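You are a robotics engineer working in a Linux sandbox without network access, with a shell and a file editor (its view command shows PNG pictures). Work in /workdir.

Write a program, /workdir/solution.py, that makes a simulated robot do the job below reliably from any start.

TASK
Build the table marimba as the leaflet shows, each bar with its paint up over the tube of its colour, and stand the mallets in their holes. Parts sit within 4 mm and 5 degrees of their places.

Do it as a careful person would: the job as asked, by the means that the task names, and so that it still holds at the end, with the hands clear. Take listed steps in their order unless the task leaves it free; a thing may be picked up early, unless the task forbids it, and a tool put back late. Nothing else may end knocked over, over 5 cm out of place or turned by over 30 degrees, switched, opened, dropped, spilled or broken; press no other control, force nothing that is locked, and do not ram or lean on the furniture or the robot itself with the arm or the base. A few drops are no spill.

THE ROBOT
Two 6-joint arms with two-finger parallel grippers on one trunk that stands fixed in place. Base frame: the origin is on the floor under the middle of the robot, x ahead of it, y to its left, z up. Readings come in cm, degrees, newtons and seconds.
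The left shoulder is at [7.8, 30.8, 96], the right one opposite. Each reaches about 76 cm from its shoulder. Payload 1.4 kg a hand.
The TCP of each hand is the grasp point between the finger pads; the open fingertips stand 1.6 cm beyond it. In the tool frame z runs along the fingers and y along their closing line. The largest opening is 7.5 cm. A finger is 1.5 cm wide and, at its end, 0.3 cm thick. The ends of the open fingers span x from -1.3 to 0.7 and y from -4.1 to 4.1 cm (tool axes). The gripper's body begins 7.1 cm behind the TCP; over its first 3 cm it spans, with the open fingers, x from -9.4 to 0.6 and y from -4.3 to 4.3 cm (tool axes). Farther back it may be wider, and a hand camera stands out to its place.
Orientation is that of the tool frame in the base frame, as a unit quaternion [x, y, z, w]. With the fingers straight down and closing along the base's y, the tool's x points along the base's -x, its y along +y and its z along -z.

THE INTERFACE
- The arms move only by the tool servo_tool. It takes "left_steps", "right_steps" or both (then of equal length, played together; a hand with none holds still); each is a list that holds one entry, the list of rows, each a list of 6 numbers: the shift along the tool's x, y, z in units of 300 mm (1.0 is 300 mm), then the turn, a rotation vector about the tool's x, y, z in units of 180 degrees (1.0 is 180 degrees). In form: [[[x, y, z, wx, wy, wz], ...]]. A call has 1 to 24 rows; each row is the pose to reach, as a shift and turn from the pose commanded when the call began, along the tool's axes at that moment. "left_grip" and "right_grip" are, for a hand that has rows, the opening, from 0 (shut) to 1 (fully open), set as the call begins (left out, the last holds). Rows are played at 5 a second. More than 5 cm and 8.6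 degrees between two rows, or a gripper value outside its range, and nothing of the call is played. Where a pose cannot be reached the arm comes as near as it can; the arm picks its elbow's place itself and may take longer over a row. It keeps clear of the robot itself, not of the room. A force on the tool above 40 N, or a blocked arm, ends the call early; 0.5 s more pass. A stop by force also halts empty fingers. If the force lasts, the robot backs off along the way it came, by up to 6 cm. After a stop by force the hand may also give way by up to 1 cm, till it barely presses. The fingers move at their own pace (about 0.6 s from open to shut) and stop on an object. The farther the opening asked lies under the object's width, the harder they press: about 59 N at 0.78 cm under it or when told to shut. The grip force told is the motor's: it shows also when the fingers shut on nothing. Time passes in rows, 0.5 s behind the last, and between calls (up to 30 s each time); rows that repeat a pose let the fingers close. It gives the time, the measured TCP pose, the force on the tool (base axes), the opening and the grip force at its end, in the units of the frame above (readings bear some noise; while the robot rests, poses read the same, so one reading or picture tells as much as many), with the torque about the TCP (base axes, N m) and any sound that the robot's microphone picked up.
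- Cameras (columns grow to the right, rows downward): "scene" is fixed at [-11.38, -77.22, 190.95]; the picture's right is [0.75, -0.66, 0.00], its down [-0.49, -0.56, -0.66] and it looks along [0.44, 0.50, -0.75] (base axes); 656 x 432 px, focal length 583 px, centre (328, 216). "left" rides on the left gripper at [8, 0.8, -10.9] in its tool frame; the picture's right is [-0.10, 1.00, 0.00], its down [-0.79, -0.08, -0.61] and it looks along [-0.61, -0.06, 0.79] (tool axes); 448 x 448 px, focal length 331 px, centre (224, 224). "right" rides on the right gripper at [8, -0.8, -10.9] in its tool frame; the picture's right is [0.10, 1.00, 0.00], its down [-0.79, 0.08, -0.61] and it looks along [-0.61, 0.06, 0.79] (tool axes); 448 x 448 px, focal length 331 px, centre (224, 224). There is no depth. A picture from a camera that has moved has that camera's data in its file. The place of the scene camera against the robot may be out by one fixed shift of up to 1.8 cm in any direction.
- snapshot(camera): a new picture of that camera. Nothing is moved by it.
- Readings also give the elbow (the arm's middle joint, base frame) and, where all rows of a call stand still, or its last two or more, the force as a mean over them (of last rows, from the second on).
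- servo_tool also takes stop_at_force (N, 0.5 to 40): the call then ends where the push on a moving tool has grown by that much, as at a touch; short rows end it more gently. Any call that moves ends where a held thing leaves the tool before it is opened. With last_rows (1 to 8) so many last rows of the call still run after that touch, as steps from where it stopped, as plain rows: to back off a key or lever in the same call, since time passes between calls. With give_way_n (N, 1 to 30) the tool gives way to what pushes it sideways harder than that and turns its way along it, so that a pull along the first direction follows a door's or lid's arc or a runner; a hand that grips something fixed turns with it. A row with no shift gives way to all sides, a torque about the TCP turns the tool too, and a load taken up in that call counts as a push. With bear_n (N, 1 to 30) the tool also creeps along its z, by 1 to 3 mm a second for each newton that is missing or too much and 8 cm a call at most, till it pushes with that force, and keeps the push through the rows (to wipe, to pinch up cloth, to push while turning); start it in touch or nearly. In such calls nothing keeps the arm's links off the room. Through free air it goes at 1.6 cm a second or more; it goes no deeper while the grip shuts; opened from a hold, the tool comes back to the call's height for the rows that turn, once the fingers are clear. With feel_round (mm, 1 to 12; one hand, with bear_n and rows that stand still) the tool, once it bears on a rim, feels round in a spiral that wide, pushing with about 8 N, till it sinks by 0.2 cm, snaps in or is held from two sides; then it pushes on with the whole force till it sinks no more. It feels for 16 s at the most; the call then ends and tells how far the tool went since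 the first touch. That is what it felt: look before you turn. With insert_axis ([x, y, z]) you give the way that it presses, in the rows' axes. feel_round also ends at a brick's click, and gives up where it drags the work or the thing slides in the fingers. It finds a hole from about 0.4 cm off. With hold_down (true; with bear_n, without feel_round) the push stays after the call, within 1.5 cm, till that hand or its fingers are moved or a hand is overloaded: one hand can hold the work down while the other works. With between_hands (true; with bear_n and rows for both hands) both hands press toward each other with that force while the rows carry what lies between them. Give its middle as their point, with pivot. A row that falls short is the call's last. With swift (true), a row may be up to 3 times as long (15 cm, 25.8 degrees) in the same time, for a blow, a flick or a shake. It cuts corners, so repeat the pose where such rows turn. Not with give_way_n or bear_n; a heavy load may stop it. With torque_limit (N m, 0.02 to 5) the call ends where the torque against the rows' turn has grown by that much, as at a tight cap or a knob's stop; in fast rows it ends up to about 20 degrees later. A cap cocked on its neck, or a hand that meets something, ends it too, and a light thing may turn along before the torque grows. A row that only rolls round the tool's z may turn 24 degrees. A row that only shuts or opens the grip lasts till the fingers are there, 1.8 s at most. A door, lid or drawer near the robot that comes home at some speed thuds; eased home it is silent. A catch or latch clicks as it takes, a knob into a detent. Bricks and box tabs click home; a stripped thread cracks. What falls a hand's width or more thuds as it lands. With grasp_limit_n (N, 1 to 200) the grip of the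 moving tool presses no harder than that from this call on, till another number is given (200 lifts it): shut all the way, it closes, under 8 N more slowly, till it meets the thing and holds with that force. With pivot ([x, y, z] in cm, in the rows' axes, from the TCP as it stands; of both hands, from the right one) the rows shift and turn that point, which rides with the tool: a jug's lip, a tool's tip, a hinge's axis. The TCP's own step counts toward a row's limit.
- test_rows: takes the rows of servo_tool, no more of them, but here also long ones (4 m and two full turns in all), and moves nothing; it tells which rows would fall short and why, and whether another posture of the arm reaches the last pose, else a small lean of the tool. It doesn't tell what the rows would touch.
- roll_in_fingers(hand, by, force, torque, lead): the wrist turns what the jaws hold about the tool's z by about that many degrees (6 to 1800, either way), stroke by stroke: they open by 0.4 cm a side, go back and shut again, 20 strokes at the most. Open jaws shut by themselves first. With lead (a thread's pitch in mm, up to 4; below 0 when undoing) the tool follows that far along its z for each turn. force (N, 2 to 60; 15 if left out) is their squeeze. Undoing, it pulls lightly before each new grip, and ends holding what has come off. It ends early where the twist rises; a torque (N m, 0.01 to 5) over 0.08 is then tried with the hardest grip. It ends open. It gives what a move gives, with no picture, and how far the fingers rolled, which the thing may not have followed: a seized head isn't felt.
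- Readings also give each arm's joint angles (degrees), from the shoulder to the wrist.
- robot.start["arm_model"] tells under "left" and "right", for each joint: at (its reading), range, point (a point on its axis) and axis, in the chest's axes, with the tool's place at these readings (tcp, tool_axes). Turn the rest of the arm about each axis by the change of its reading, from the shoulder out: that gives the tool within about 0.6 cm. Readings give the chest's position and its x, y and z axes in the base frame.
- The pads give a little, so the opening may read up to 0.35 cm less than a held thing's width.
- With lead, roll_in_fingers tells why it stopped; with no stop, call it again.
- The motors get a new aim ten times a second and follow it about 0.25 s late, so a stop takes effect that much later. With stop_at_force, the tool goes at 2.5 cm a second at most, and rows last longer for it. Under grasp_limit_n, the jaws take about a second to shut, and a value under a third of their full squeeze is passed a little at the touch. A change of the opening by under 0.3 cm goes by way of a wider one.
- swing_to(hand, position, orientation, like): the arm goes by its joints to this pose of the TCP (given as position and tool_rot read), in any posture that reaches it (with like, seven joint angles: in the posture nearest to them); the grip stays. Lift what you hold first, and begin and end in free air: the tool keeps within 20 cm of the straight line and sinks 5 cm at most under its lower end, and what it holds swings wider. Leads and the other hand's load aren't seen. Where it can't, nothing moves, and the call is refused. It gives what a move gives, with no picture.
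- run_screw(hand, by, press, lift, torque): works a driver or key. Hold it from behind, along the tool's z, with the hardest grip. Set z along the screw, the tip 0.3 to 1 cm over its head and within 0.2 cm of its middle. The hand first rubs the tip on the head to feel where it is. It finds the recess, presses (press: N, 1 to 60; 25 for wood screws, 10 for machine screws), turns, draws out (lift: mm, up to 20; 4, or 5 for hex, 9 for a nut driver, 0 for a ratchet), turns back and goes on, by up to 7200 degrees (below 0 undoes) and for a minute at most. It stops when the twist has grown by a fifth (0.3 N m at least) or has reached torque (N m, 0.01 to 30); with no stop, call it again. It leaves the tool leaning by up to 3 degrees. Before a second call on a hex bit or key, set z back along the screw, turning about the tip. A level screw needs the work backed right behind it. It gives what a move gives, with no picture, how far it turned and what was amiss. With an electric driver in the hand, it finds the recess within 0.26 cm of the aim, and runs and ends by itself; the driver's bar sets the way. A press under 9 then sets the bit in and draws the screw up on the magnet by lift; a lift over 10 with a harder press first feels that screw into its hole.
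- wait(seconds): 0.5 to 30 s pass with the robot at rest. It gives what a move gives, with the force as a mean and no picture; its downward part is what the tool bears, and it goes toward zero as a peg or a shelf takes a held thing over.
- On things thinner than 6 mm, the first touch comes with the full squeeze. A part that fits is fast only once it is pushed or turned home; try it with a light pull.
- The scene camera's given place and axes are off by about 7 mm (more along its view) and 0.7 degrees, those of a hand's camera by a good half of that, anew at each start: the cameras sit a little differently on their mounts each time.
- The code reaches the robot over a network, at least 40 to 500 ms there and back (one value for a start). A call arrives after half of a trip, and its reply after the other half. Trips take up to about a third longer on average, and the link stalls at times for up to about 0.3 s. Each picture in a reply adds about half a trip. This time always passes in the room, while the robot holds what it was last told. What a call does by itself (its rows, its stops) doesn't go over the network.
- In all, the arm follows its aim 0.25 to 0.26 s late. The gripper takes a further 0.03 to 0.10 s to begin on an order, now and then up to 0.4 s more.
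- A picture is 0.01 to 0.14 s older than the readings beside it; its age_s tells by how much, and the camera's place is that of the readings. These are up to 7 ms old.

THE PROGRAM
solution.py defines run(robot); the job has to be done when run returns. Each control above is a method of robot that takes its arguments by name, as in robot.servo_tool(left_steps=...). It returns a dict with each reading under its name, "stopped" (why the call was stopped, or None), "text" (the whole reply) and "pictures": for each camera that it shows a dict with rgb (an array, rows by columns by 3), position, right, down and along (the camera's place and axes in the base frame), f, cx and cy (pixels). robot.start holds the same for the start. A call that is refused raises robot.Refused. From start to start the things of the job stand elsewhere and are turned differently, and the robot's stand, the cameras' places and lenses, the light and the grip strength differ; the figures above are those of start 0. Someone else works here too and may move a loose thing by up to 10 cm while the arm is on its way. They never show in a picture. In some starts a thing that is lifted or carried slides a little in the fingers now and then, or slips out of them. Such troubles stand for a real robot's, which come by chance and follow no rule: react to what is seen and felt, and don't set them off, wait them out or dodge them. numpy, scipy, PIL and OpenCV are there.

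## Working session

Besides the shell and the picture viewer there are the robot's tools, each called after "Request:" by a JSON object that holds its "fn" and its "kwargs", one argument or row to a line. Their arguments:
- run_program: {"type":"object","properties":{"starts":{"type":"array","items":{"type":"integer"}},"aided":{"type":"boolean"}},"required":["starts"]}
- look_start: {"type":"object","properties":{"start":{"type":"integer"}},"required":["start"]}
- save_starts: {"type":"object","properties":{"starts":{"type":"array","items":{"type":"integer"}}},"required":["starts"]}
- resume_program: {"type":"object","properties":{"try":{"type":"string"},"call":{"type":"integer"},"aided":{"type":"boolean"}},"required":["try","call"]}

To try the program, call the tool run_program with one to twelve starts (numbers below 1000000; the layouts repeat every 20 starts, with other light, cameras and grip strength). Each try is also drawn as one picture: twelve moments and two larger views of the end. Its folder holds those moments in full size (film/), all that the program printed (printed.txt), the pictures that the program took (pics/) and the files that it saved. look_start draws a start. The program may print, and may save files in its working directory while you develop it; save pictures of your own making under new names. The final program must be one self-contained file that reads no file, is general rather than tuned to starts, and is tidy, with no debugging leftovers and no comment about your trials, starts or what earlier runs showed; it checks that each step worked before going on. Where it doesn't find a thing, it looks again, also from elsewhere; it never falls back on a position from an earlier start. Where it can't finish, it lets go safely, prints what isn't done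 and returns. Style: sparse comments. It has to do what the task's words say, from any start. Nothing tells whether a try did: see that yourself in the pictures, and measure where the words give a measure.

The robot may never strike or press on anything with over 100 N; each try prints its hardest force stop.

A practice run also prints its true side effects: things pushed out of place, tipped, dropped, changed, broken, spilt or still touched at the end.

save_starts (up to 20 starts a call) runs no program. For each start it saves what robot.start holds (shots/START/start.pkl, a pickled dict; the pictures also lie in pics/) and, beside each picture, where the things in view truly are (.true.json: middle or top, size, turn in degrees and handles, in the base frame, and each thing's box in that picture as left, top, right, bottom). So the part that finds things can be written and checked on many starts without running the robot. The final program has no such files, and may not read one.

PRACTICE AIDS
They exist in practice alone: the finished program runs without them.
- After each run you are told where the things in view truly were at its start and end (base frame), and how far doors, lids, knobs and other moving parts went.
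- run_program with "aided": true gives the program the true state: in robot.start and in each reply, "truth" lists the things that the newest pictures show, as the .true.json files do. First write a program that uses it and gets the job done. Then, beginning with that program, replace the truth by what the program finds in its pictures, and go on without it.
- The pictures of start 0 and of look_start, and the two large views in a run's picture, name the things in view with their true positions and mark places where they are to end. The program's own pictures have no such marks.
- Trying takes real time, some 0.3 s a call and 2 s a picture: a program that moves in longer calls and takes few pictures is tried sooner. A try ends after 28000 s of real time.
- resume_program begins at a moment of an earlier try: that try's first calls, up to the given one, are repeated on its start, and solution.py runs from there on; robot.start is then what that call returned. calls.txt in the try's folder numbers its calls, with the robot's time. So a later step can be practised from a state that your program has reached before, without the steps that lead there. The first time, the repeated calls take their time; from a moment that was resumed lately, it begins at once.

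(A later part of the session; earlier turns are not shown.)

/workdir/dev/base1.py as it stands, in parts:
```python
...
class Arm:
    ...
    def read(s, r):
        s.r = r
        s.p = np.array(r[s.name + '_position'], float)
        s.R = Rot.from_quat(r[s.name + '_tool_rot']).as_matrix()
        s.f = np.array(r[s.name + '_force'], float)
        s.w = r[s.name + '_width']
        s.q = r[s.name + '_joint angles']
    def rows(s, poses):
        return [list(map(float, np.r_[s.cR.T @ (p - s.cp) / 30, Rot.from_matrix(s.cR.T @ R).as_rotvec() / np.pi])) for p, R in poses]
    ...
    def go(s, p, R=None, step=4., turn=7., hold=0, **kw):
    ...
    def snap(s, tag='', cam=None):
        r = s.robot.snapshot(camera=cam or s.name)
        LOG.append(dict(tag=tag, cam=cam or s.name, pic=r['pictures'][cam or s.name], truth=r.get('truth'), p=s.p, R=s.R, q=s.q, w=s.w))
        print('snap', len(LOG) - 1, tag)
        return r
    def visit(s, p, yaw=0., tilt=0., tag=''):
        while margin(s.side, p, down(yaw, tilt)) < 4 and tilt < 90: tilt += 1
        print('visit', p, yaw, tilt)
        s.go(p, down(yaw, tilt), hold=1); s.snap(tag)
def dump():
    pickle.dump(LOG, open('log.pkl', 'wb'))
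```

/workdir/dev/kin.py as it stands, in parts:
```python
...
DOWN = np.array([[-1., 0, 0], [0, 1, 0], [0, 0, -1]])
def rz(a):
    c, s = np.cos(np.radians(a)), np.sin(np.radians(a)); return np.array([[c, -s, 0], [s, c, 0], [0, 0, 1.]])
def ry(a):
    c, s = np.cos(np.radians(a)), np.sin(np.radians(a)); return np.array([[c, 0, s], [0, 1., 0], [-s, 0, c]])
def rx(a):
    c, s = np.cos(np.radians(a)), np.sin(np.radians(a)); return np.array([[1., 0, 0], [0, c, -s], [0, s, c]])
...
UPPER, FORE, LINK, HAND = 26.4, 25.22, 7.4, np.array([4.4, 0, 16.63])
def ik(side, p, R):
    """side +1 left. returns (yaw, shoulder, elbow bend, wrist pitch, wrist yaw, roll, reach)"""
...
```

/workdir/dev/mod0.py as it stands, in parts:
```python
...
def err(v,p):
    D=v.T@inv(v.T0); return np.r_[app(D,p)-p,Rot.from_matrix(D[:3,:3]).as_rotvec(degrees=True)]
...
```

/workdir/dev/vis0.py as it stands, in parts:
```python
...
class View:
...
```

View /workdir/tmp/a.png

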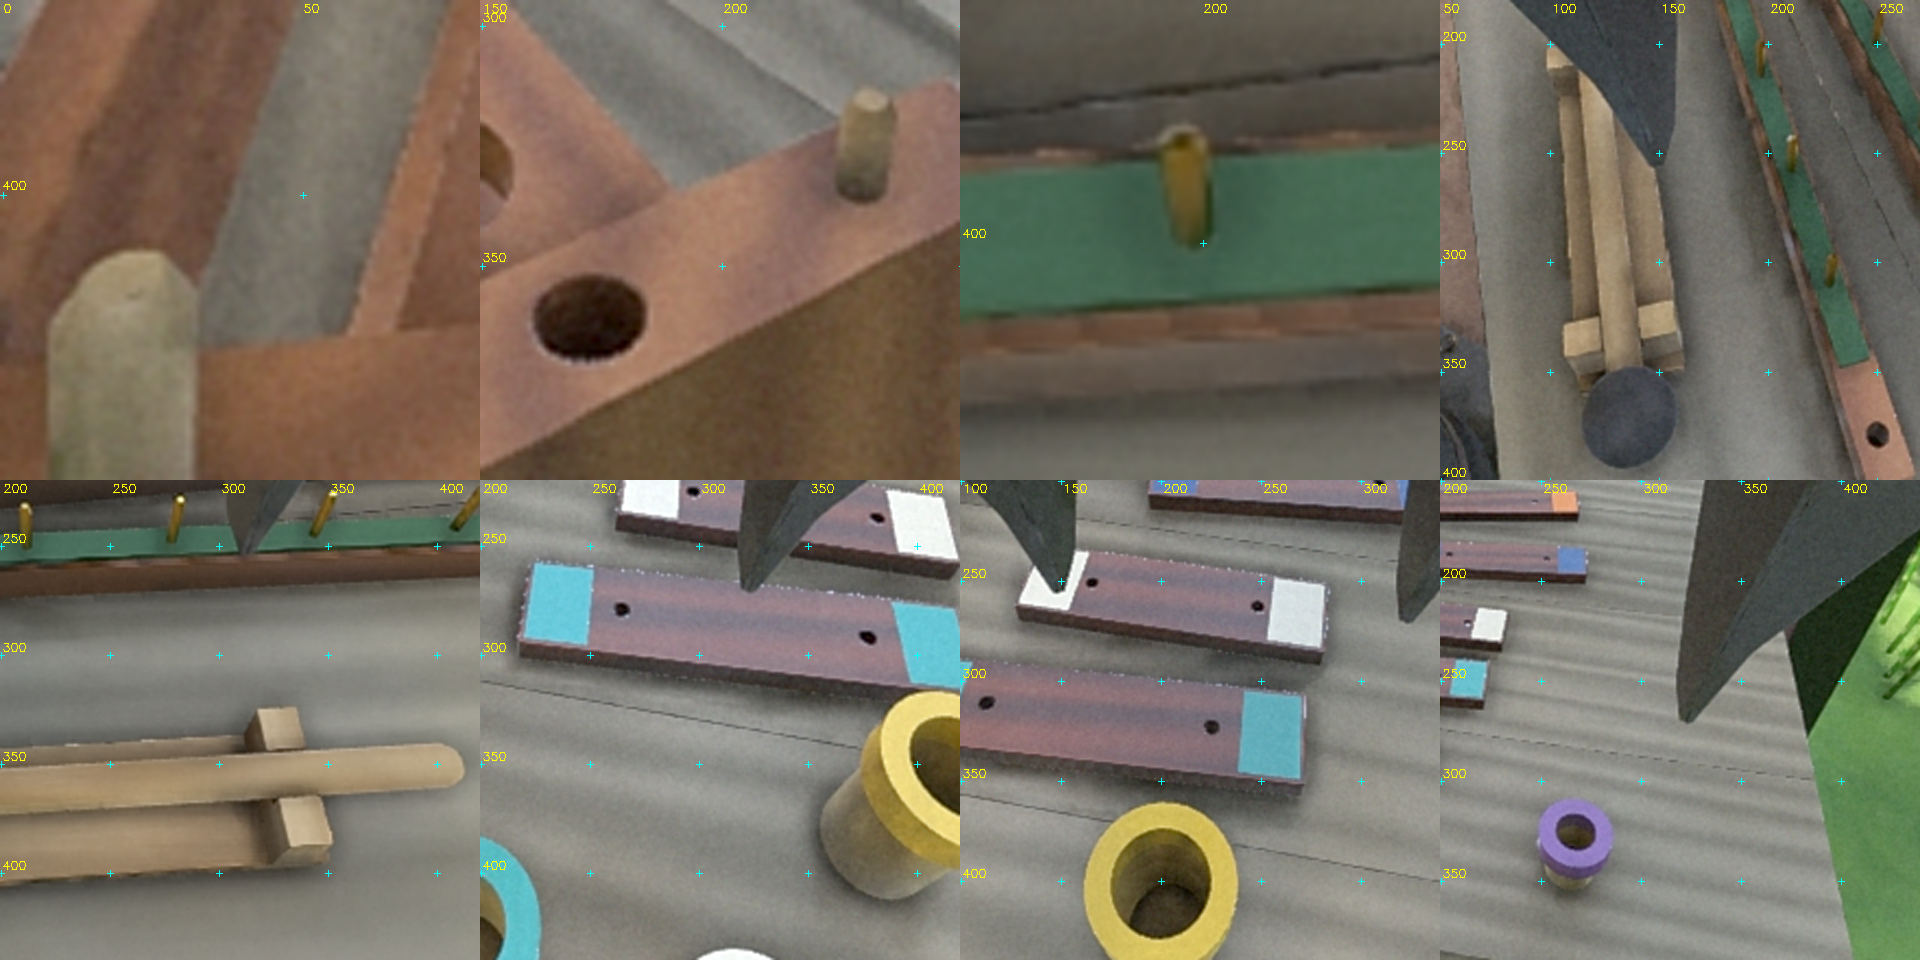

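```bash
cd /workdir/dev; cat >> kin.py <<'E'
def fk(side, q):
    """q = (yaw, shoulder, elbow, wrist pitch, wrist yaw, roll) -> p, R, joint points, joint axes"""
    A = rz(q[0]); b = np.array([6, 30 * side, 96.]); s = b + 2 * A[:, 0]
    e = s + UPPER * (A @ ry(q[1]))[:, 2]; k = e + FORE * (A @ ry(q[1] + q[2] - 13.77))[:, 2]
    B = A @ ry(q[1] + q[2] + q[3] - 180); w = k - LINK * B[:, 2]
    C = B @ rx(q[4]); R = C @ rz(q[5]) @ DOWN
    return w + R @ HAND, R, np.array([b, s, e, k, w, w]), np.array([A[:, 2], A[:, 1], A[:, 1], A[:, 1], B[:, 0], C[:, 2]])
def jac(side, q):
    p, R, P, A = fk(side, q)
    return np.r_[np.cross(A, p - P).T * np.pi / 180, A.T]
E
cat > t3.py <<'E'
from mod0 import *
import pickle
np.set_printoptions(suppress=True,precision=2,linewidth=200)
L=pickle.load(open('../runs/004_start0/log.pkl','rb')); P,C=pickle.load(open('../tmp/ba.pkl','rb'))
for cam,side in(('right',-1),('left',1)):
    A=[];E=[];D=[];Q=[]
    for i,T in C.items():
        l=L[i]
        if l['cam']!=cam: continue
        v=View(l['pic']); v.T=T; q=ik(side,l['p'],l['R'])[:6]; assert np.linalg.norm(fk(side,q)[0]-l['p'])<.01
        J=jac(side,q); R=l['R']; M=np.zeros((6,6)); M[:3,:3]=R; M[3:,3:]=R
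        A.append(np.c_[J,M]); E.append(err(v,l['p'])); Q.append(q); D.append(q-ik(side,L[i-1]['p'],L[i-1]['R'])[:6])
    A=np.array(A);E=np.array(E);W=np.array([10,10,10,3,3,3.])
    x=np.linalg.lstsq(np.r_[(A*W[:,None]).reshape(-1,12),np.diag([.3]*6+[2,2,2,2,2,2])],np.r_[(E*W).ravel(),np.zeros(12)],rcond=None)[0]
    r=E-A@x; print(cam,x,r.std(0))
    for a,rr,d,q in zip(A,r,D,Q): print(rr,np.linalg.solve(a[:,:6],rr),d.round(),q.round())
E
python3 t3.py
```

```text
Traceback (most recent call last):
  File "/workdir/dev/t3.py", line 10, in <module>
    v=View(l['pic']); v.T=T; q=ik(side,l['p'],l['R'])[:6]; assert np.linalg.norm(fk(side,q)[0]-l['p'])<.01
                                                                  ^^^^^^^^^^^^^^^^^^^^^^^^^^^^^^^^^^^^^^^^
AssertionError
```

```bash
cd /workdir/dev; sed -i 's/; assert np.*$//' t3.py; python3 t3.py
```

```text
right [ 0.35  0.87 -1.35  2.1  -1.24  3.42 -0.06  0.64 -0.08 -0.23 -0.27 -0.13] [0.17 0.23 0.3  0.58 0.45 0.31]
[-0.13  0.16 -0.07  0.03 -0.09  0.12] [ 0.32 -0.29  0.52 -0.32 -0.03 -0.21] [ 49.   7.  -6.  -2.  -8. -49.] [ 17.  14.  83.  74.  -3. -16.]
[-0.25  0.21 -0.13 -0.    0.12  0.34] [ 0.31 -0.42  0.85 -0.31  0.04  0.01] [ -3.   8. -10. -22.  -5.   4.] [ 14.  22.  73.  51.  -7. -12.]
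[-0.01  0.13  0.03 -0.02  0.13  0.15] [ 0.13  0.4  -0.88  0.6   0.01  0.02] [-17.  -6.   1.  25.   9.   2.] [ 11.  55.  37.  56.  -6. -10.]
[ 0.19 -0.08  0.08 -0.33  0.11  0.16] [-0.03  1.4  -2.9   1.72 -0.19  0.32] [-5.  0.  1.  2. 20. 35.] [ 6. 56. 38. 58. 14. 25.]
[ 0.39 -0.19 -0.08 -0.52  0.21  0.19] [-0.11  2.92 -5.65  3.37 -0.27  0.65] [-1.  3. -1. -5. 22. 19.] [ 5. 59. 37. 53. 36. 44.]
[ 0.1   0.12 -0.07 -0.04  0.07  0.07] [ 0.09  0.83 -1.45  0.7  -0.02 -0.01] [ 14.   0.  -2.   5. -64. -86.] [ 19.  59.  36.  58. -27. -42.]
[ 0.03  0.15  0.01 -0.13  0.09  0.18] [ 0.17  0.65 -1.28  0.75 -0.08  0.04] [-3. -3.  2.  7. 21. 27.] [ 16.  56.  38.  64.  -6. -15.]
[ 0.09 -0.1  -0.18 -0.34  0.11  0.19] [-0.09  0.44 -0.46  0.18 -0.06  0.38] [ 13.  -0.   2. -12.  -9.  -9.] [ 30.  55.  40.  53. -16. -25.]
[ 0.02  0.16 -0.16 -0.23  0.18  0.26] [ 0.18  0.66 -0.89  0.46 -0.09  0.13] [-5. -7. -0. 12.  4.  3.] [ 24.  48.  40.  65. -12. -21.]
[ 0.16 -0.09 -0.09 -0.24  0.07 -0.05] [-0.11  0.75 -1.16  0.56 -0.16  0.12] [ 1. -2. -2. 13.  2. -2.] [ 25.  46.  37.  78.  -9. -23.]
[ 0.25 -0.25 -0.03 -0.34  0.12 -0.12] [-0.31  0.96 -1.75  1.03 -0.18  0.24] [ 5.  9.  3. -7.  1. -6.] [ 30.  55.  40.  71.  -8. -30.]
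[0.1  0.2  0.22 0.08 0.03 0.13] [ 0.15  1.01 -2.44  1.44  0.09 -0.04] [-14.   7.  -5.   3.   7.  13.] [ 17.  62.  36.  74.  -1. -16.]
[-0.2  -0.36  0.14 -0.02  0.04 -0.34] [-0.34 -1.38  2.34 -0.92 -0.01 -0.01] [ 0. -0.  3. -1.  0.  0.] [ 17.  61.  39.  73.  -1. -16.]
[-0.2   0.43 -0.98 -2.27  0.36 -1.24] [  1.13   6.13 -10.16   5.45  -2.36  -1.92] [  9.   8. -18.   5.  -2.  -8.] [ 25.  70.  20.  78.  -4. -24.]
[ 0.03 -0.47  0.89  0.96 -1.92 -0.34] [-1.49e-01  1.14e+16 -2.33e+16  1.19e+16 -2.56e-01 -1.24e-01] [ 7.  5. -6. -2. -6. -6.] [ 32.  74.  14.  76.  -9. -30.]
[ 0.46  0.03 -0.28  0.57  0.8   0.22] [-0.4   2.95 -4.96  2.62  0.86  0.53] [-14. -17.  30.  -4.  12.  65.] [18. 58. 44. 72.  3. 34.]
[-0.04  0.07  0.12  0.07  0.08  0.14] [ 0.08 -0.04 -0.2   0.3   0.09  0.05] [ -4. -20.  35. -13.  -3. -47.] [ 14.  38.  79.  59.  -0. -13.]
[ 0.13 -0.19  0.12 -0.09 -0.01 -0.19] [-0.27  0.08 -0.42  0.37 -0.08  0.08] [  9.   5.  -8.   2.  -1. -10.] [ 24.  43.  72.  61.  -1. -23.]
[ 0.21 -0.27  0.11 -0.45 -0.04  0.01] [-0.29  0.27 -0.61  0.49 -0.41  0.33] [ -0. -10.  15.  -5.  -0.  59.] [23. 33. 87. 56. -1. 36.]
[-0.07  0.17  0.16  0.17 -0.09  0.1 ] [ 0.18 -0.31  0.12  0.1   0.16 -0.1 ] [-21.   0.  -2.   0.   2. -38.] [ 2. 33. 85. 56.  1. -2.]
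[ 0.07  0.29  0.2   0.35 -0.15  0.  ] [ 0.23 -0.11 -0.27  0.3   0.35 -0.26] [-14.  12. -23.  11.   1.  14.] [-12.  45.  62.  67.   1.  12.]
[-0.04  0.08  0.13  0.31 -0.1  -0.22] [-0.05 -0.2   0.02  0.12  0.31 -0.2 ] [  4. -14.   9.   5.  -0.  -4.] [-8. 32. 71. 72.  1.  8.]
[ 0.05  0.14  0.17  0.35 -0.02 -0.2 ] [ 0.05  0.54 -1.39  0.87  0.3  -0.3 ] [ -0. -24.   6.  51.  -4.   2.] [-8. 46. 37. 87.  3.  8.]
[-0.1   0.44 -0.2   0.55 -0.33  0.05] [ 0.22 -0.76  1.3  -0.54  0.62 -0.26] [-24. -40.  53. -11.   3.  24.] [-33.   7.  90.  76.   5.  32.]
left [ 0.18 -0.17  0.17 -0.46 -0.77 -1.18  0.4   0.09 -0.18 -0.12 -0.55  0.02] [0.09 0.12 0.12 0.22 0.2  0.16]
[-0.03  0.06  0.11 -0.17 -0.33  0.12] [ 0.21 -0.36  0.16 -0.13 -0.19 -0.06] [ 72. -59.  74. -22.  -9. -72.] [ 0. 10. 88. 72. -0. -1.]
[-0.07  0.07  0.22 -0.12  0.1  -0.1 ] [ 0.14 -0.05 -0.47  0.57 -0.25 -0.12] [-14.  12. -16. -21.   8.  12.] [-13.  22.  72.  52.   7.  11.]
[-0.07  0.01  0.01 -0.05  0.08 -0.06] [ 0.02 -0.22  0.36 -0.07 -0.09 -0.03] [17. -5.  3. 24. -9. -2.] [-11.  56.  40.  55.   6.  10.]
[-0.13 -0.16  0.08  0.42 -0.01 -0.09] [-0.31 -0.44  0.6  -0.13  0.47 -0.01] [  5.   1.  -5.   3. -21. -35.] [ -6.  57.  35.  58. -15. -25.]
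[-0.3  -0.16  0.14  0.6  -0.3  -0.03] [-0.33 -1.76  2.9  -1.3   0.67 -0.17] [  3.   2.   4. -13. -27. -17.] [ -3.  59.  39.  45. -42. -42.]
[-0.08  0.16  0.03 -0.36  0.03 -0.04] [ 0.24 -0.93  1.67 -0.88 -0.44 -0.1 ] [-16.  -1.  -3.  13.  69.  83.] [-19.  58.  36.  58.  27.  42.]
[-0.11 -0.16 -0.03 -0.02  0.01 -0.17] [-0.19 -0.35  0.72 -0.36 -0.01  0.03] [  3.  -2.   2.   1. -19. -27.] [-16.  56.  38.  59.   8.  14.]
[-0.05  0.04 -0.06 -0.07  0.06 -0.18] [ 0.06 -0.44  0.96 -0.54 -0.2  -0.16] [-13.   0.  -1.  -5.   8.  10.] [-29.  56.  37.  55.  16.  25.]
[-0.12 -0.25 -0.05  0.    0.1  -0.23] [-0.29  0.08 -0.06  0.08 -0.01  0.07] [ 5. -8.  3. 11. -4. -3.] [-24.  48.  40.  65.  12.  22.]
[ 0.06 -0.   -0.08  0.02  0.04  0.06] [ 0.02  0.23 -0.22  0.04  0.02  0.04] [-1. -2. -2. 13. -2.  2.] [-25.  46.  38.  78.  10.  24.]
[ 0.05  0.07 -0.17  0.03  0.05  0.07] [ 0.1   0.02  0.34 -0.31 -0.01 -0.02] [-5. 11.  1. -7. -1.  6.] [-31.  57.  38.  72.   9.  30.]
[-0.04 -0.05 -0.1   0.01 -0.07 -0.04] [-0.08 -0.34  0.88 -0.6   0.03  0.04] [ 15.   6.  -3.   1.  -6. -14.] [-16.  62.  36.  73.   3.  16.]
[ 0.04  0.05 -0.17 -0.02 -0.09  0.06] [ 0.07 -0.02  0.4  -0.47  0.01 -0.01] [-0. -1.  9.  0. -3. -0.] [-16.  62.  45.  73.   0.  16.]
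[ 0.06  0.11 -0.17 -0.23  0.21  0.11] [ 0.24  0.26 -0.1  -0.07 -0.31 -0.11] [-9.  5. -8. -0.  1.  8.] [-25.  66.  37.  73.   1.  24.]
[ 0.   -0.06 -0.16 -0.06 -0.1  -0.02] [-0.06  0.07  0.26 -0.44 -0.02  0.05] [  3. -25.  44. -15.  -1.  -2.] [-22.  42.  81.  58.   0.  22.]
[ 0.07 -0.02 -0.09 -0.02 -0.41  0.  ] [-0.02 -0.18  0.43 -0.66 -0.    0.02] [ 19.  -9.   6.   2.   0. -19.] [-3. 33. 87. 60.  1.  3.]
[ 0.06  0.03 -0.06 -0.04 -0.38 -0.05] [ 0.06 -0.22  0.44 -0.59 -0.11 -0.12] [ 13.   9. -17.   7.  -0. -13.] [ 10.  42.  71.  67.   1. -10.]
[-0.01  0.06  0.21  0.46  0.31  0.47] [-0.08  0.79 -1.97  1.44  0.57  0.47] [ -4.  19. -36.   9.  -1.   4.] [ 6. 61. 35. 75. -0. -6.]
[-0.1   0.22  0.02  0.16 -0.08  0.29] [ 0.18 -0.79  1.51 -0.83  0.18  0.05] [ -1.   7.  -1. -18.  -1.   1.] [ 5. 68. 34. 57. -1. -5.]
[-0.05  0.15  0.07  0.14  0.05  0.28] [ 0.11 -0.08 -0.03  0.14  0.19  0.1 ] [ -0. -10.   4.   4.  -0.   0.] [ 5. 58. 38. 62. -2. -5.]
[ 0.07 -0.08 -0.04 -0.29 -0.13 -0.13] [ 0.    0.05 -0.01 -0.14 -0.31 -0.1 ] [  0. -23.   4.  52.   2.  -1.] [ 6. 48. 44. 82. -1. -5.]
[-0.04  0.11  0.12  0.06 -0.45  0.02] [ 0.31 -0.35  0.09 -0.16 -0.18 -0.27] [ 23. -40.  52. -11.  -1. -23.] [ 29.   8.  97.  71.  -2. -29.]
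```

```bash
cd /workdir/dev; sed -n '/^import time, pickle/,$p' base1.py > arm1.py; cat > e3.py <<'E'
import os
def run(robot):
    print(os.cpu_count(), os.getcwd(), os.path.exists('/workdir/dev'), time.time())
    np.set_printoptions(suppress=True, precision=2, linewidth=200)
    L, R = Arm(robot, 'left'), Arm(robot, 'right')
    R.visit([38, -20, 100], 0, 10)
    R.visit([58, -12, 93], 0, 45)
    q0 = ik(-1, R.cp, R.cR)[:6]; d = 0
    for k, s in enumerate([1]*8 + [-1]*16 + [1]*12):
        d += .2 * s
        p, Q = fk(-1, q0 + d)[:2]
        r = robot.servo_tool(right_steps=[R.rows([(p, Q)])]); R.read(r); R.cp, R.cR = p, Q
        print('step', round(d, 2), ik(-1, R.p, R.R)[:6] - q0, R.f, r['t'])
        if k % 4 == 3: R.snap('step')
    for A in (R, L):
        A.visit([50, 30 * A.side, 108], 0, 75)
        for g in (.7, .45, .2, 0):
            A.go(A.cp, grip=g, hold=3); A.snap('grip')
    dump(); print(time.time())
E
cat kin.py arm1.py e3.py > ../solution.py
```

```text
(no output)
```

Request:
{"fn": "run_program", "kwargs": {
  "starts": [0,4,7],
  "aided": true
}}

```text
start 0: the program ran to its end; ended at 58 s after 69 calls; force stops 0; side effects: none; picture: runs/005_start0/film.png
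truly, at the start (base frame, cm): marimba frame middle [63.3, -0.7, 80.5], turned -99.0 degrees; pin rail middle [44.7, -1.2, 76.2], turned -94.0 degrees; marimba mallet middle [38.4, 13.9, 76.6], turned -3.0 degrees; pin rail middle [49.2, -1.0, 76.2], turned -90.0 degrees; marimba mallet middle [37.8, -10.4, 76.6], turned -5.0 degrees; red-rimmed bamboo tube middle [45.0, 32.7, 78.2], turned -89.0 degrees; red-tipped marimba bar middle [64.4, 35.8, 74.9], turned 2.0 degrees; orange-rimmed bamboo tube middle [44.0, 25.2, 77.8], turned -90.0 degrees; orange-tipped marimba bar middle [72.7, -38.0, 74.9], turned 9.0 degrees; yellow-rimmed bamboo tube middle [44.0, -38.4, 77.4], turned -90.0 degrees; yellow-tipped marimba bar middle [50.6, 35.3, 74.9], turned 1.0 degrees; green-rimmed bamboo tube middle [42.5, 48.1, 77.2], turned -69.0 degrees; green-tipped marimba bar middle [72.1, 34.0, 74.9], turned -10.0 degrees; teal-rimmed bamboo tube middle [38.6, -26.9, 76.9], turned -80.0 degrees; teal-tipped marimba bar middle [50.4, -34.3, 74.9], turned 3.0 degrees; blue-rimmed bamboo tube middle [39.2, 30.8, 76.6], turned -90.0 degrees
truly, at the end (base frame, cm): marimba frame middle [63.3, -0.7, 80.5], turned -99.0 degrees; pin rail middle [44.7, -1.2, 76.2], turned -94.0 degrees; marimba mallet middle [38.4, 13.9, 76.6], turned -3.0 degrees; pin rail middle [49.2, -1.0, 76.2], turned -90.0 degrees; marimba mallet middle [37.8, -10.4, 76.6], turned -5.0 degrees; red-rimmed bamboo tube middle [45.0, 32.7, 78.2], turned -89.0 degrees; red-tipped marimba bar middle [64.4, 35.8, 74.9], turned 2.0 degrees; orange-rimmed bamboo tube middle [44.0, 25.2, 77.8], turned -90.0 degrees; orange-tipped marimba bar middle [72.7, -38.0, 74.9], turned 9.0 degrees; yellow-rimmed bamboo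 tube middle [44.0, -38.4, 77.4], turned -90.0 degrees; yellow-tipped marimba bar middle [50.6, 35.3, 74.9], turned 1.0 degrees; green-rimmed bamboo tube middle [42.5, 48.1, 77.2], turned -69.0 degrees; green-tipped marimba bar middle [72.1, 34.0, 74.9], turned -10.0 degrees; teal-rimmed bamboo tube middle [38.6, -26.9, 76.9], turned -80.0 degrees; teal-tipped marimba bar middle [50.4, -34.3, 74.9], turned 3.0 degrees; blue-rimmed bamboo tube middle [39.2, 30.8, 76.6], turned -90.0 degrees
 [-1.19 -0.41 -0.89 -1.03 -0.97 -1.28] [-1.5 -0.7 -1. ] 25.0
step -1.6 [-1.33 -0.49 -1.68 -1.06 -1.09 -1.44] [ 0.7 -0.2 -0.7] 25.8
snap 7 step
step -1.4 [-1.12 -0.48 -1.73 -0.99 -1.2  -1.49] [-0.5 -0.3 -0.1] 27.0
step -1.2 [-1.16 -0.61 -1.46 -1.16 -1.13 -1.35] [0.4 0.2 0. ] 27.9
step -1.0 [-1.   -0.55 -1.05 -0.99 -1.04 -1.27] [-0.5 -0.3 -0.4] 28.8
step -0.8 [-0.86 -0.63 -0.82 -1.05 -1.18 -1.24] [ 0.2 -0.4 -0.1] 29.7
snap 8 step
step -0.6 [-0.83 -0.56 -0.82 -0.86 -0.77 -1.11] [1.9 0.3 1. ] 30.8
step -0.4 [-0.59 -0.55 -0.43 -0.89 -0.72 -0.81] [ 0.1 -0.6 -0.3] 31.6
step -0.2 [-0.39 -0.61  0.54 -1.11 -0.6  -0.67] [ 0.5 -0.3 -0.5] 32.5
step -0.0 [-0.22 -0.53  0.34 -0.59 -0.27 -0.42] [ 0.8 -0.4  0.5] 33.3
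snap 9 step
step 0.2 [ 0.02 -0.61  0.58 -0.51 -0.15 -0.12] [ 0.3 -0.6  0.6] 34.4
step 0.4 [ 0.15 -0.54  0.7  -0.4   0.15 -0.17] [1.  0.6 0.6] 35.3
step 0.6 [ 0.4  -0.15  0.4   0.61  0.18  0.02] [-0.9 -0.6  0.1] 36.1
step 0.8 [ 0.52 -0.02  0.59  0.44  0.42  0.26] [0.8 1.2 0.6] 37.0
snap 10 step
visit [50, -30, 108] 0 75
right t=39.5 real=2.7 cmd=[ 50. -30. 108.] err=[ 0.12  0.05 -0.16] rot=[0.41 0.85 0.03] f=[-0.3  0.2  0.3] w=7.5 g=0.0 stop=None
snap 11 
right t=41.4 real=1.5 cmd=[ 50. -30. 108.] err=[ 0.11  0.01 -0.24] rot=[ 0.07  0.69 -0.09] f=[ 1.   0.4 -0.3] w=5.3 g=0.0 stop=None
snap 12 grip
right t=43.3 real=1.7 cmd=[ 50. -30. 108.] err=[ 0.1  -0.03 -0.25] rot=[ 0.07  0.69 -0.09] f=[ 0.7 -0.3  0. ] w=3.41 g=0.0 stop=None
snap 13 grip
right t=45.1 real=1.5 cmd=[ 50. -30. 108.] err=[ 0.1  -0.03 -0.25] rot=[ 0.07  0.69 -0.09] f=[1.3 0.  0.5] w=1.5 g=0.1 stop=None
snap 14 grip
right t=47.0 real=2.1 cmd=[ 50. -30. 108.] err=[ 0.1  -0.04 -0.26] rot=[ 0.07  0.69 -0.09] f=[ 0.7 -0.5 -0.1] w=0.0 g=45.9 stop=None
snap 15 grip
visit [50, 30, 108] 0 75
left t=50.3 real=2.7 cmd=[ 50.  30. 108.] err=[0.01 0.22 0.69] rot=[ 0.35 -0.46 -0.45] f=[ 0.3 -0.2  1.3] w=7.5 g=0.1 stop=None
snap 16 
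left t=52.2 real=1.5 cmd=[ 50.  30. 108.] err=[-0.05  0.15  0.44] rot=[ 0.21 -0.37 -0.27] f=[-0.4 -0.2  1.3] w=5.3 g=0.1 stop=None
snap 17 grip
left t=54.1 real=1.6 cmd=[ 50.  30. 108.] err=[-0.05  0.19  0.42] rot=[ 0.16 -0.37 -0.02] f=[0.1 0.2 0.6] w=3.41 g=0.1 stop=None
snap 18 grip
left t=56.0 real=1.5 cmd=[ 50.  30. 108.] err=[-0.02  0.2   0.35] rot=[ 0.09 -0.3   0.07] f=[0.1 0.7 0.5] w=1.5 g=0.0 stop=None
snap 19 grip
left t=57.9 real=1.8 cmd=[ 50.  30. 108.] err=[-0.02  0.18  0.29] rot=[ 0.09 -0.21  0.07] f=[-0.9 -0.7  0.3] w=0.0 g=44.9 stop=None
snap 20 grip
1798019682.1191542

start 4: the program ran to its end; ended at 88 s after 69 calls; force stops 0; side effects: none; picture: runs/005_start4/film.png
truly, at the start (base frame, cm): marimba frame middle [65.0, 4.2, 80.5], turned -81.0 degrees; pin rail middle [43.4, 4.8, 76.2], turned -91.0 degrees; marimba mallet middle [37.5, 14.7, 76.6], turned 8.0 degrees; pin rail middle [49.5, 1.4, 76.2], turned -92.0 degrees; marimba mallet middle [36.9, -6.6, 76.6], turned -4.0 degrees; red-rimmed bamboo tube middle [45.0, 40.0, 78.2], turned -83.0 degrees; red-tipped marimba bar middle [63.5, 39.2, 74.9], turned 4.0 degrees; orange-rimmed bamboo tube middle [37.2, 28.7, 77.8], turned -102.0 degrees; orange-tipped marimba bar middle [72.4, -33.4, 74.9], turned -14.0 degrees; yellow-rimmed bamboo tube middle [44.0, -33.4, 77.4], turned -90.0 degrees; yellow-tipped marimba bar middle [51.3, 41.0, 74.9], turned 2.0 degrees; green-rimmed bamboo tube middle [37.3, 49.1, 77.2], turned -88.0 degrees; green-tipped marimba bar middle [75.4, 40.9, 74.9], turned -4.0 degrees; teal-rimmed bamboo tube middle [41.9, -21.5, 76.9], turned -86.0 degrees; teal-tipped marimba bar middle [50.4, -31.4, 74.9], turned 4.0 degrees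; blue-rimmed bamboo tube middle [49.3, 27.6, 76.6], turned -123.0 degrees
truly, at the end (base frame, cm): marimba frame middle [65.0, 4.2, 80.5], turned -81.0 degrees; pin rail middle [43.4, 4.8, 76.2], turned -91.0 degrees; marimba mallet middle [37.5, 14.7, 76.6], turned 8.0 degrees; pin rail middle [49.5, 1.4, 76.2], turned -92.0 degrees; red-rimmed bamboo tube middle [45.0, 40.0, 78.2], turned -83.0 degrees; red-tipped marimba bar middle [63.5, 39.2, 74.9], turned 4.0 degrees; orange-rimmed bamboo tube middle [37.2, 28.7, 77.8], turned -102.0 degrees; orange-tipped marimba bar middle [72.4, -33.4, 74.9], turned -14.0 degrees; yellow-rimmed bamboo tube middle [44.0, -33.4, 77.4], turned -90.0 degrees; yellow-tipped marimba bar middle [51.3, 41.0, 74.9], turned 2.0 degrees; green-rimmed bamboo tube middle [37.3, 49.1, 77.2], turned -88.0 degrees; green-tipped marimba bar middle [75.4, 40.9, 74.9], turned -4.0 degrees; teal-rimmed bamboo tube middle [41.9, -21.5, 76.9], turned -86.0 degrees; teal-tipped marimba bar middle [50.4, -31.4, 74.9], turned 4.0 degrees; blue-rimmed bamboo tube middle [49.3, 27.6, 76.6], turned -123.0 degrees; blue-tipped marimba bar middle [63.8, -34.6, 74.9], turned 5.0 degrees
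 [-1.18 -0.49 -1.3  -0.71 -0.77 -1.22] [1.  0.6 0.6] 39.0
step -1.6 [-1.34 -0.59 -1.48 -0.86 -1.18 -1.32] [-0.3 -0.5  0. ] 40.3
snap 7 step
step -1.4 [-1.32 -0.6  -1.49 -0.98 -1.12 -1.35] [-1.3 -0.2 -0.2] 42.4
step -1.2 [-1.27 -0.61 -1.42 -1.03 -1.11 -1.27] [ 0.5  0.  -0.5] 43.7
step -1.0 [-1.15 -0.71 -0.98 -1.17 -1.05 -1.21] [0.7 0.6 0.3] 44.9
step -0.8 [-1.   -0.72 -0.97 -1.16 -0.91 -1.03] [0.9 0.  0.9] 46.2
snap 8 step
step -0.6 [-0.72 -0.7  -0.89 -1.16 -0.91 -0.84] [ 1.4 -0.2 -0.2] 48.1
step -0.4 [-0.48 -0.62 -0.9  -0.86 -0.84 -0.78] [ 0.4 -0.5  0. ] 49.4
step -0.2 [-0.29 -0.53 -0.45 -0.64 -0.59 -0.45] [-0.6 -1.1  0.7] 50.6
step -0.0 [-0.11 -0.66  0.16 -0.87 -0.52 -0.33] [1.2 0.8 0.8] 51.8
snap 9 step
step 0.2 [ 0.04 -0.53  0.08 -0.37 -0.13 -0.1 ] [-1.1 -1.2  0.6] 53.9
step 0.4 [ 0.32 -0.33  0.08 -0.32 -0.03 -0.1 ] [-0.4 -0.6  0.9] 55.1
step 0.6 [0.66 0.19 0.01 0.3  0.08 0.09] [-0.7 -0.2  0.6] 56.3
step 0.8 [0.75 0.19 0.14 0.42 0.39 0.34] [-0.2 -0.4  0.3] 57.4
snap 10 step
visit [50, -30, 108] 0 75
right t=60.8 real=3.0 cmd=[ 50. -30. 108.] err=[ 0.21  0.04 -0.31] rot=[ 0.23  0.69 -0.11] f=[ 0.2 -1.3  0.6] w=7.49 g=0.1 stop=None
snap 11 
right t=63.6 real=2.0 cmd=[ 50. -30. 108.] err=[ 0.2   0.05 -0.3 ] rot=[ 0.23  0.69 -0.11] f=[ 1.3 -0.6  0.1] w=5.28 g=0.1 stop=None
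snap 12 grip
right t=66.3 real=1.8 cmd=[ 50. -30. 108.] err=[ 0.19  0.05 -0.31] rot=[ 0.23  0.69 -0.11] f=[0.5 0.7 0.1] w=3.38 g=0.0 stop=None
snap 13 grip
right t=69.1 real=2.0 cmd=[ 50. -30. 108.] err=[ 0.18  0.05 -0.32] rot=[ 0.21  0.69 -0.27] f=[1.4 0.2 0.3] w=1.48 g=0.1 stop=None
snap 14 grip
right t=71.8 real=2.3 cmd=[ 50. -30. 108.] err=[ 0.17  0.08 -0.33] rot=[ 0.23  0.53 -0.11] f=[ 2.1 -0.4 -0.4] w=0.0 g=43.1 stop=None
snap 15 grip
visit [50, 30, 108] 0 75
left t=76.0 real=3.4 cmd=[ 50.  30. 108.] err=[-0.12  0.17  0.75] rot=[ 0.55 -0.21 -0.15] f=[0.2 0.  0. ] w=7.49 g=0.1 stop=None
snap 16 
left t=78.8 real=2.5 cmd=[ 50.  30. 108.] err=[-0.15  0.16  0.57] rot=[ 0.3  -0.14 -0.2 ] f=[ 0.1 -0.2  1. ] w=5.28 g=0.1 stop=None
snap 17 grip
left t=81.5 real=2.3 cmd=[ 50.  30. 108.] err=[-0.1   0.12  0.6 ] rot=[ 0.39 -0.46 -0.13] f=[ 0.8 -0.4  1. ] w=3.38 g=0.1 stop=None
snap 18 grip
left t=84.2 real=1.9 cmd=[ 50.  30. 108.] err=[-0.11  0.12  0.58] rot=[ 0.39 -0.3  -0.13] f=[ 0.5 -1.  -0.5] w=1.48 g=0.0 stop=None
snap 19 grip
left t=87.0 real=2.5 cmd=[ 50.  30. 108.] err=[-0.11  0.11  0.56] rot=[ 0.39 -0.3  -0.13] f=[-0.6  0.4  0.6] w=0.0 g=43.2 stop=None
snap 20 grip
1798019711.1725757

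start 7: the program ran to its end; ended at 64 s after 69 calls; force stops 0; side effects: none; picture: runs/005_start7/film.png
truly, at the start (base frame, cm): marimba frame middle [64.0, -0.5, 80.5], turned -98.0 degrees; pin rail middle [46.0, -0.6, 76.2], turned -90.0 degrees; marimba mallet middle [38.9, 8.6, 76.6], turned -4.0 degrees; pin rail middle [49.8, -0.9, 76.2], turned -92.0 degrees; marimba mallet middle [40.3, -13.9, 76.6], turned 5.0 degrees; red-rimmed bamboo tube middle [44.0, 36.4, 78.2], turned -90.0 degrees; red-tipped marimba bar middle [64.7, 37.5, 74.9], turned 1.0 degrees; orange-rimmed bamboo tube middle [44.4, 24.4, 77.8], turned -94.0 degrees; orange-tipped marimba bar middle [70.2, -40.3, 74.9], turned 4.0 degrees; yellow-rimmed bamboo tube middle [44.0, -38.4, 77.4], turned -90.0 degrees; yellow-tipped marimba bar middle [50.0, 34.0, 74.9], turned 2.0 degrees; green-rimmed bamboo tube middle [38.1, 44.4, 77.2], turned -113.0 degrees; green-tipped marimba bar middle [78.0, 36.3, 74.9], turned -13.0 degrees; teal-rimmed bamboo tube middle [44.0, -27.2, 76.9], turned -90.0 degrees; teal-tipped marimba bar middle [51.1, -32.7, 74.9], turned -8.0 degrees; blue-rimmed bamboo tube middle [39.7, 30.1, 76.6], turned -91.0 degrees
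truly, at the end (base frame, cm): marimba frame middle [64.0, -0.5, 80.5], turned -98.0 degrees; pin rail middle [46.0, -0.6, 76.2], turned -90.0 degrees; marimba mallet middle [38.9, 8.6, 76.6], turned -4.0 degrees; pin rail middle [49.8, -0.9, 76.2], turned -92.0 degrees; marimba mallet middle [40.3, -13.9, 76.6], turned 5.0 degrees; red-tipped marimba bar middle [64.7, 37.5, 74.9], turned 1.0 degrees; orange-rimmed bamboo tube middle [44.4, 24.4, 77.8], turned -94.0 degrees; orange-tipped marimba bar middle [70.2, -40.3, 74.9], turned 4.0 degrees; yellow-rimmed bamboo tube middle [44.0, -38.4, 77.4], turned -90.0 degrees; yellow-tipped marimba bar middle [50.0, 34.0, 74.9], turned 2.0 degrees; green-tipped marimba bar middle [78.0, 36.3, 74.9], turned -13.0 degrees; teal-rimmed bamboo tube middle [44.0, -27.2, 76.9], turned -90.0 degrees; teal-tipped marimba bar middle [51.1, -32.7, 74.9], turned -8.0 degrees; blue-tipped marimba bar middle [64.0, -36.0, 74.9], turned 1.0 degrees; purple-rimmed bamboo tube middle [37.6, -39.3, 76.4], turned -84.0 degrees; purple-tipped marimba bar middle [58.1, 30.6, 74.9], turned -11.0 degrees
 -0.9] 27.3
step -1.4 [-1.18 -0.37 -0.77 -0.9  -1.03 -1.07] [ 1.2  0.7 -0.4] 28.2
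step -1.6 [-1.37 -0.73 -1.13 -1.17 -1.24 -1.13] [0.9 2.4 0.6] 29.1
snap 7 step
step -1.4 [-1.29 -0.74 -1.18 -1.12 -1.19 -1.22] [ 1.7  0.5 -0.7] 30.4
step -1.2 [-1.2  -0.71 -1.17 -1.08 -1.08 -1.24] [0.1 0.8 0.4] 31.3
step -1.0 [-1.12 -0.61 -1.25 -1.11 -1.06 -1.09] [1.5 0.5 0.5] 32.3
step -0.8 [-0.99 -0.6  -1.31 -0.91 -1.22 -1.17] [0.7 0.8 1.1] 33.3
snap 8 step
step -0.6 [-0.9  -0.56 -1.18 -0.9  -0.87 -1.06] [0.1 0.1 0.5] 34.5
step -0.4 [-0.54 -0.62 -0.85 -0.73 -0.86 -0.75] [ 0.6 -0.3 -1.1] 35.5
step -0.2 [-0.51 -0.68 -0.61 -0.87 -0.5  -0.56] [ 0.1 -0.1  0.5] 36.4
step -0.0 [-0.21 -0.56 -0.34 -0.61 -0.42 -0.38] [-1.8 -1.  -0.7] 37.5
snap 9 step
step 0.2 [-0.04 -0.32 -0.34 -0.26 -0.19 -0.23] [-0.2  0.5  0.3] 38.7
step 0.4 [ 0.18  0.02 -0.29  0.37 -0.06 -0.05] [1.5 0.5 0.4] 39.8
step 0.6 [0.37 0.   0.03 0.38 0.19 0.11] [-0.3 -0.1  1.1] 40.7
step 0.8 [0.58 0.34 0.09 0.52 0.27 0.64] [ 0.7  0.2 -0.2] 41.6
snap 10 step
visit [50, -30, 108] 0 75
right t=44.2 real=2.3 cmd=[ 50. -30. 108.] err=[ 0.17  0.28 -0.08] rot=[ 0.3   0.53 -0.2 ] f=[0.2 0.4 0.1] w=7.5 g=0.1 stop=None
snap 11 
right t=46.3 real=1.4 cmd=[ 50. -30. 108.] err=[ 0.16  0.21 -0.08] rot=[ 0.32  0.53 -0.04] f=[ 0.9 -0.3  0.8] w=5.3 g=0.1 stop=None
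snap 12 grip
right t=48.3 real=1.5 cmd=[ 50. -30. 108.] err=[ 0.16  0.19 -0.09] rot=[ 0.16  0.53 -0.02] f=[0.5 0.7 1.1] w=3.39 g=0.0 stop=None
snap 13 grip
right t=50.3 real=1.5 cmd=[ 50. -30. 108.] err=[ 0.15  0.19 -0.1 ] rot=[ 0.23  0.53 -0.11] f=[1.3 0.1 0.2] w=1.5 g=0.0 stop=None
snap 14 grip
right t=52.4 real=1.3 cmd=[ 50. -30. 108.] err=[ 0.15  0.19 -0.1 ] rot=[ 0.23  0.53 -0.11] f=[1.5 0.4 0.3] w=0.0 g=45.2 stop=None
snap 15 grip
visit [50, 30, 108] 0 75
left t=55.8 real=2.7 cmd=[ 50.  30. 108.] err=[-0.23  0.22  0.49] rot=[ 0.16 -0.46 -0.02] f=[0.  0.8 0.9] w=7.5 g=0.1 stop=None
snap 16 
left t=57.8 real=1.9 cmd=[ 50.  30. 108.] err=[-0.17  0.23  0.38] rot=[ 0.14 -0.37 -0.18] f=[-0.7 -0.2  0.7] w=5.3 g=0.2 stop=None
snap 17 grip
left t=59.8 real=2.0 cmd=[ 50.  30. 108.] err=[-0.18  0.25  0.36] rot=[ 0.23 -0.37 -0.11] f=[-0.1 -0.3  0.3] w=3.39 g=0.1 stop=None
snap 18 grip
left t=61.9 real=2.0 cmd=[ 50.  30. 108.] err=[-0.17  0.25  0.3 ] rot=[ 0.23 -0.3  -0.11] f=[-0.1  0.6  0.6] w=1.5 g=0.0 stop=None
snap 19 grip
left t=63.7 real=1.8 cmd=[ 50.  30. 108.] err=[-0.17  0.26  0.28] rot=[ 0.07 -0.37 -0.09] f=[0.3 1.2 1.1] w=0.0 g=45.1 stop=None
snap 20 grip
1798019688.0821283
```

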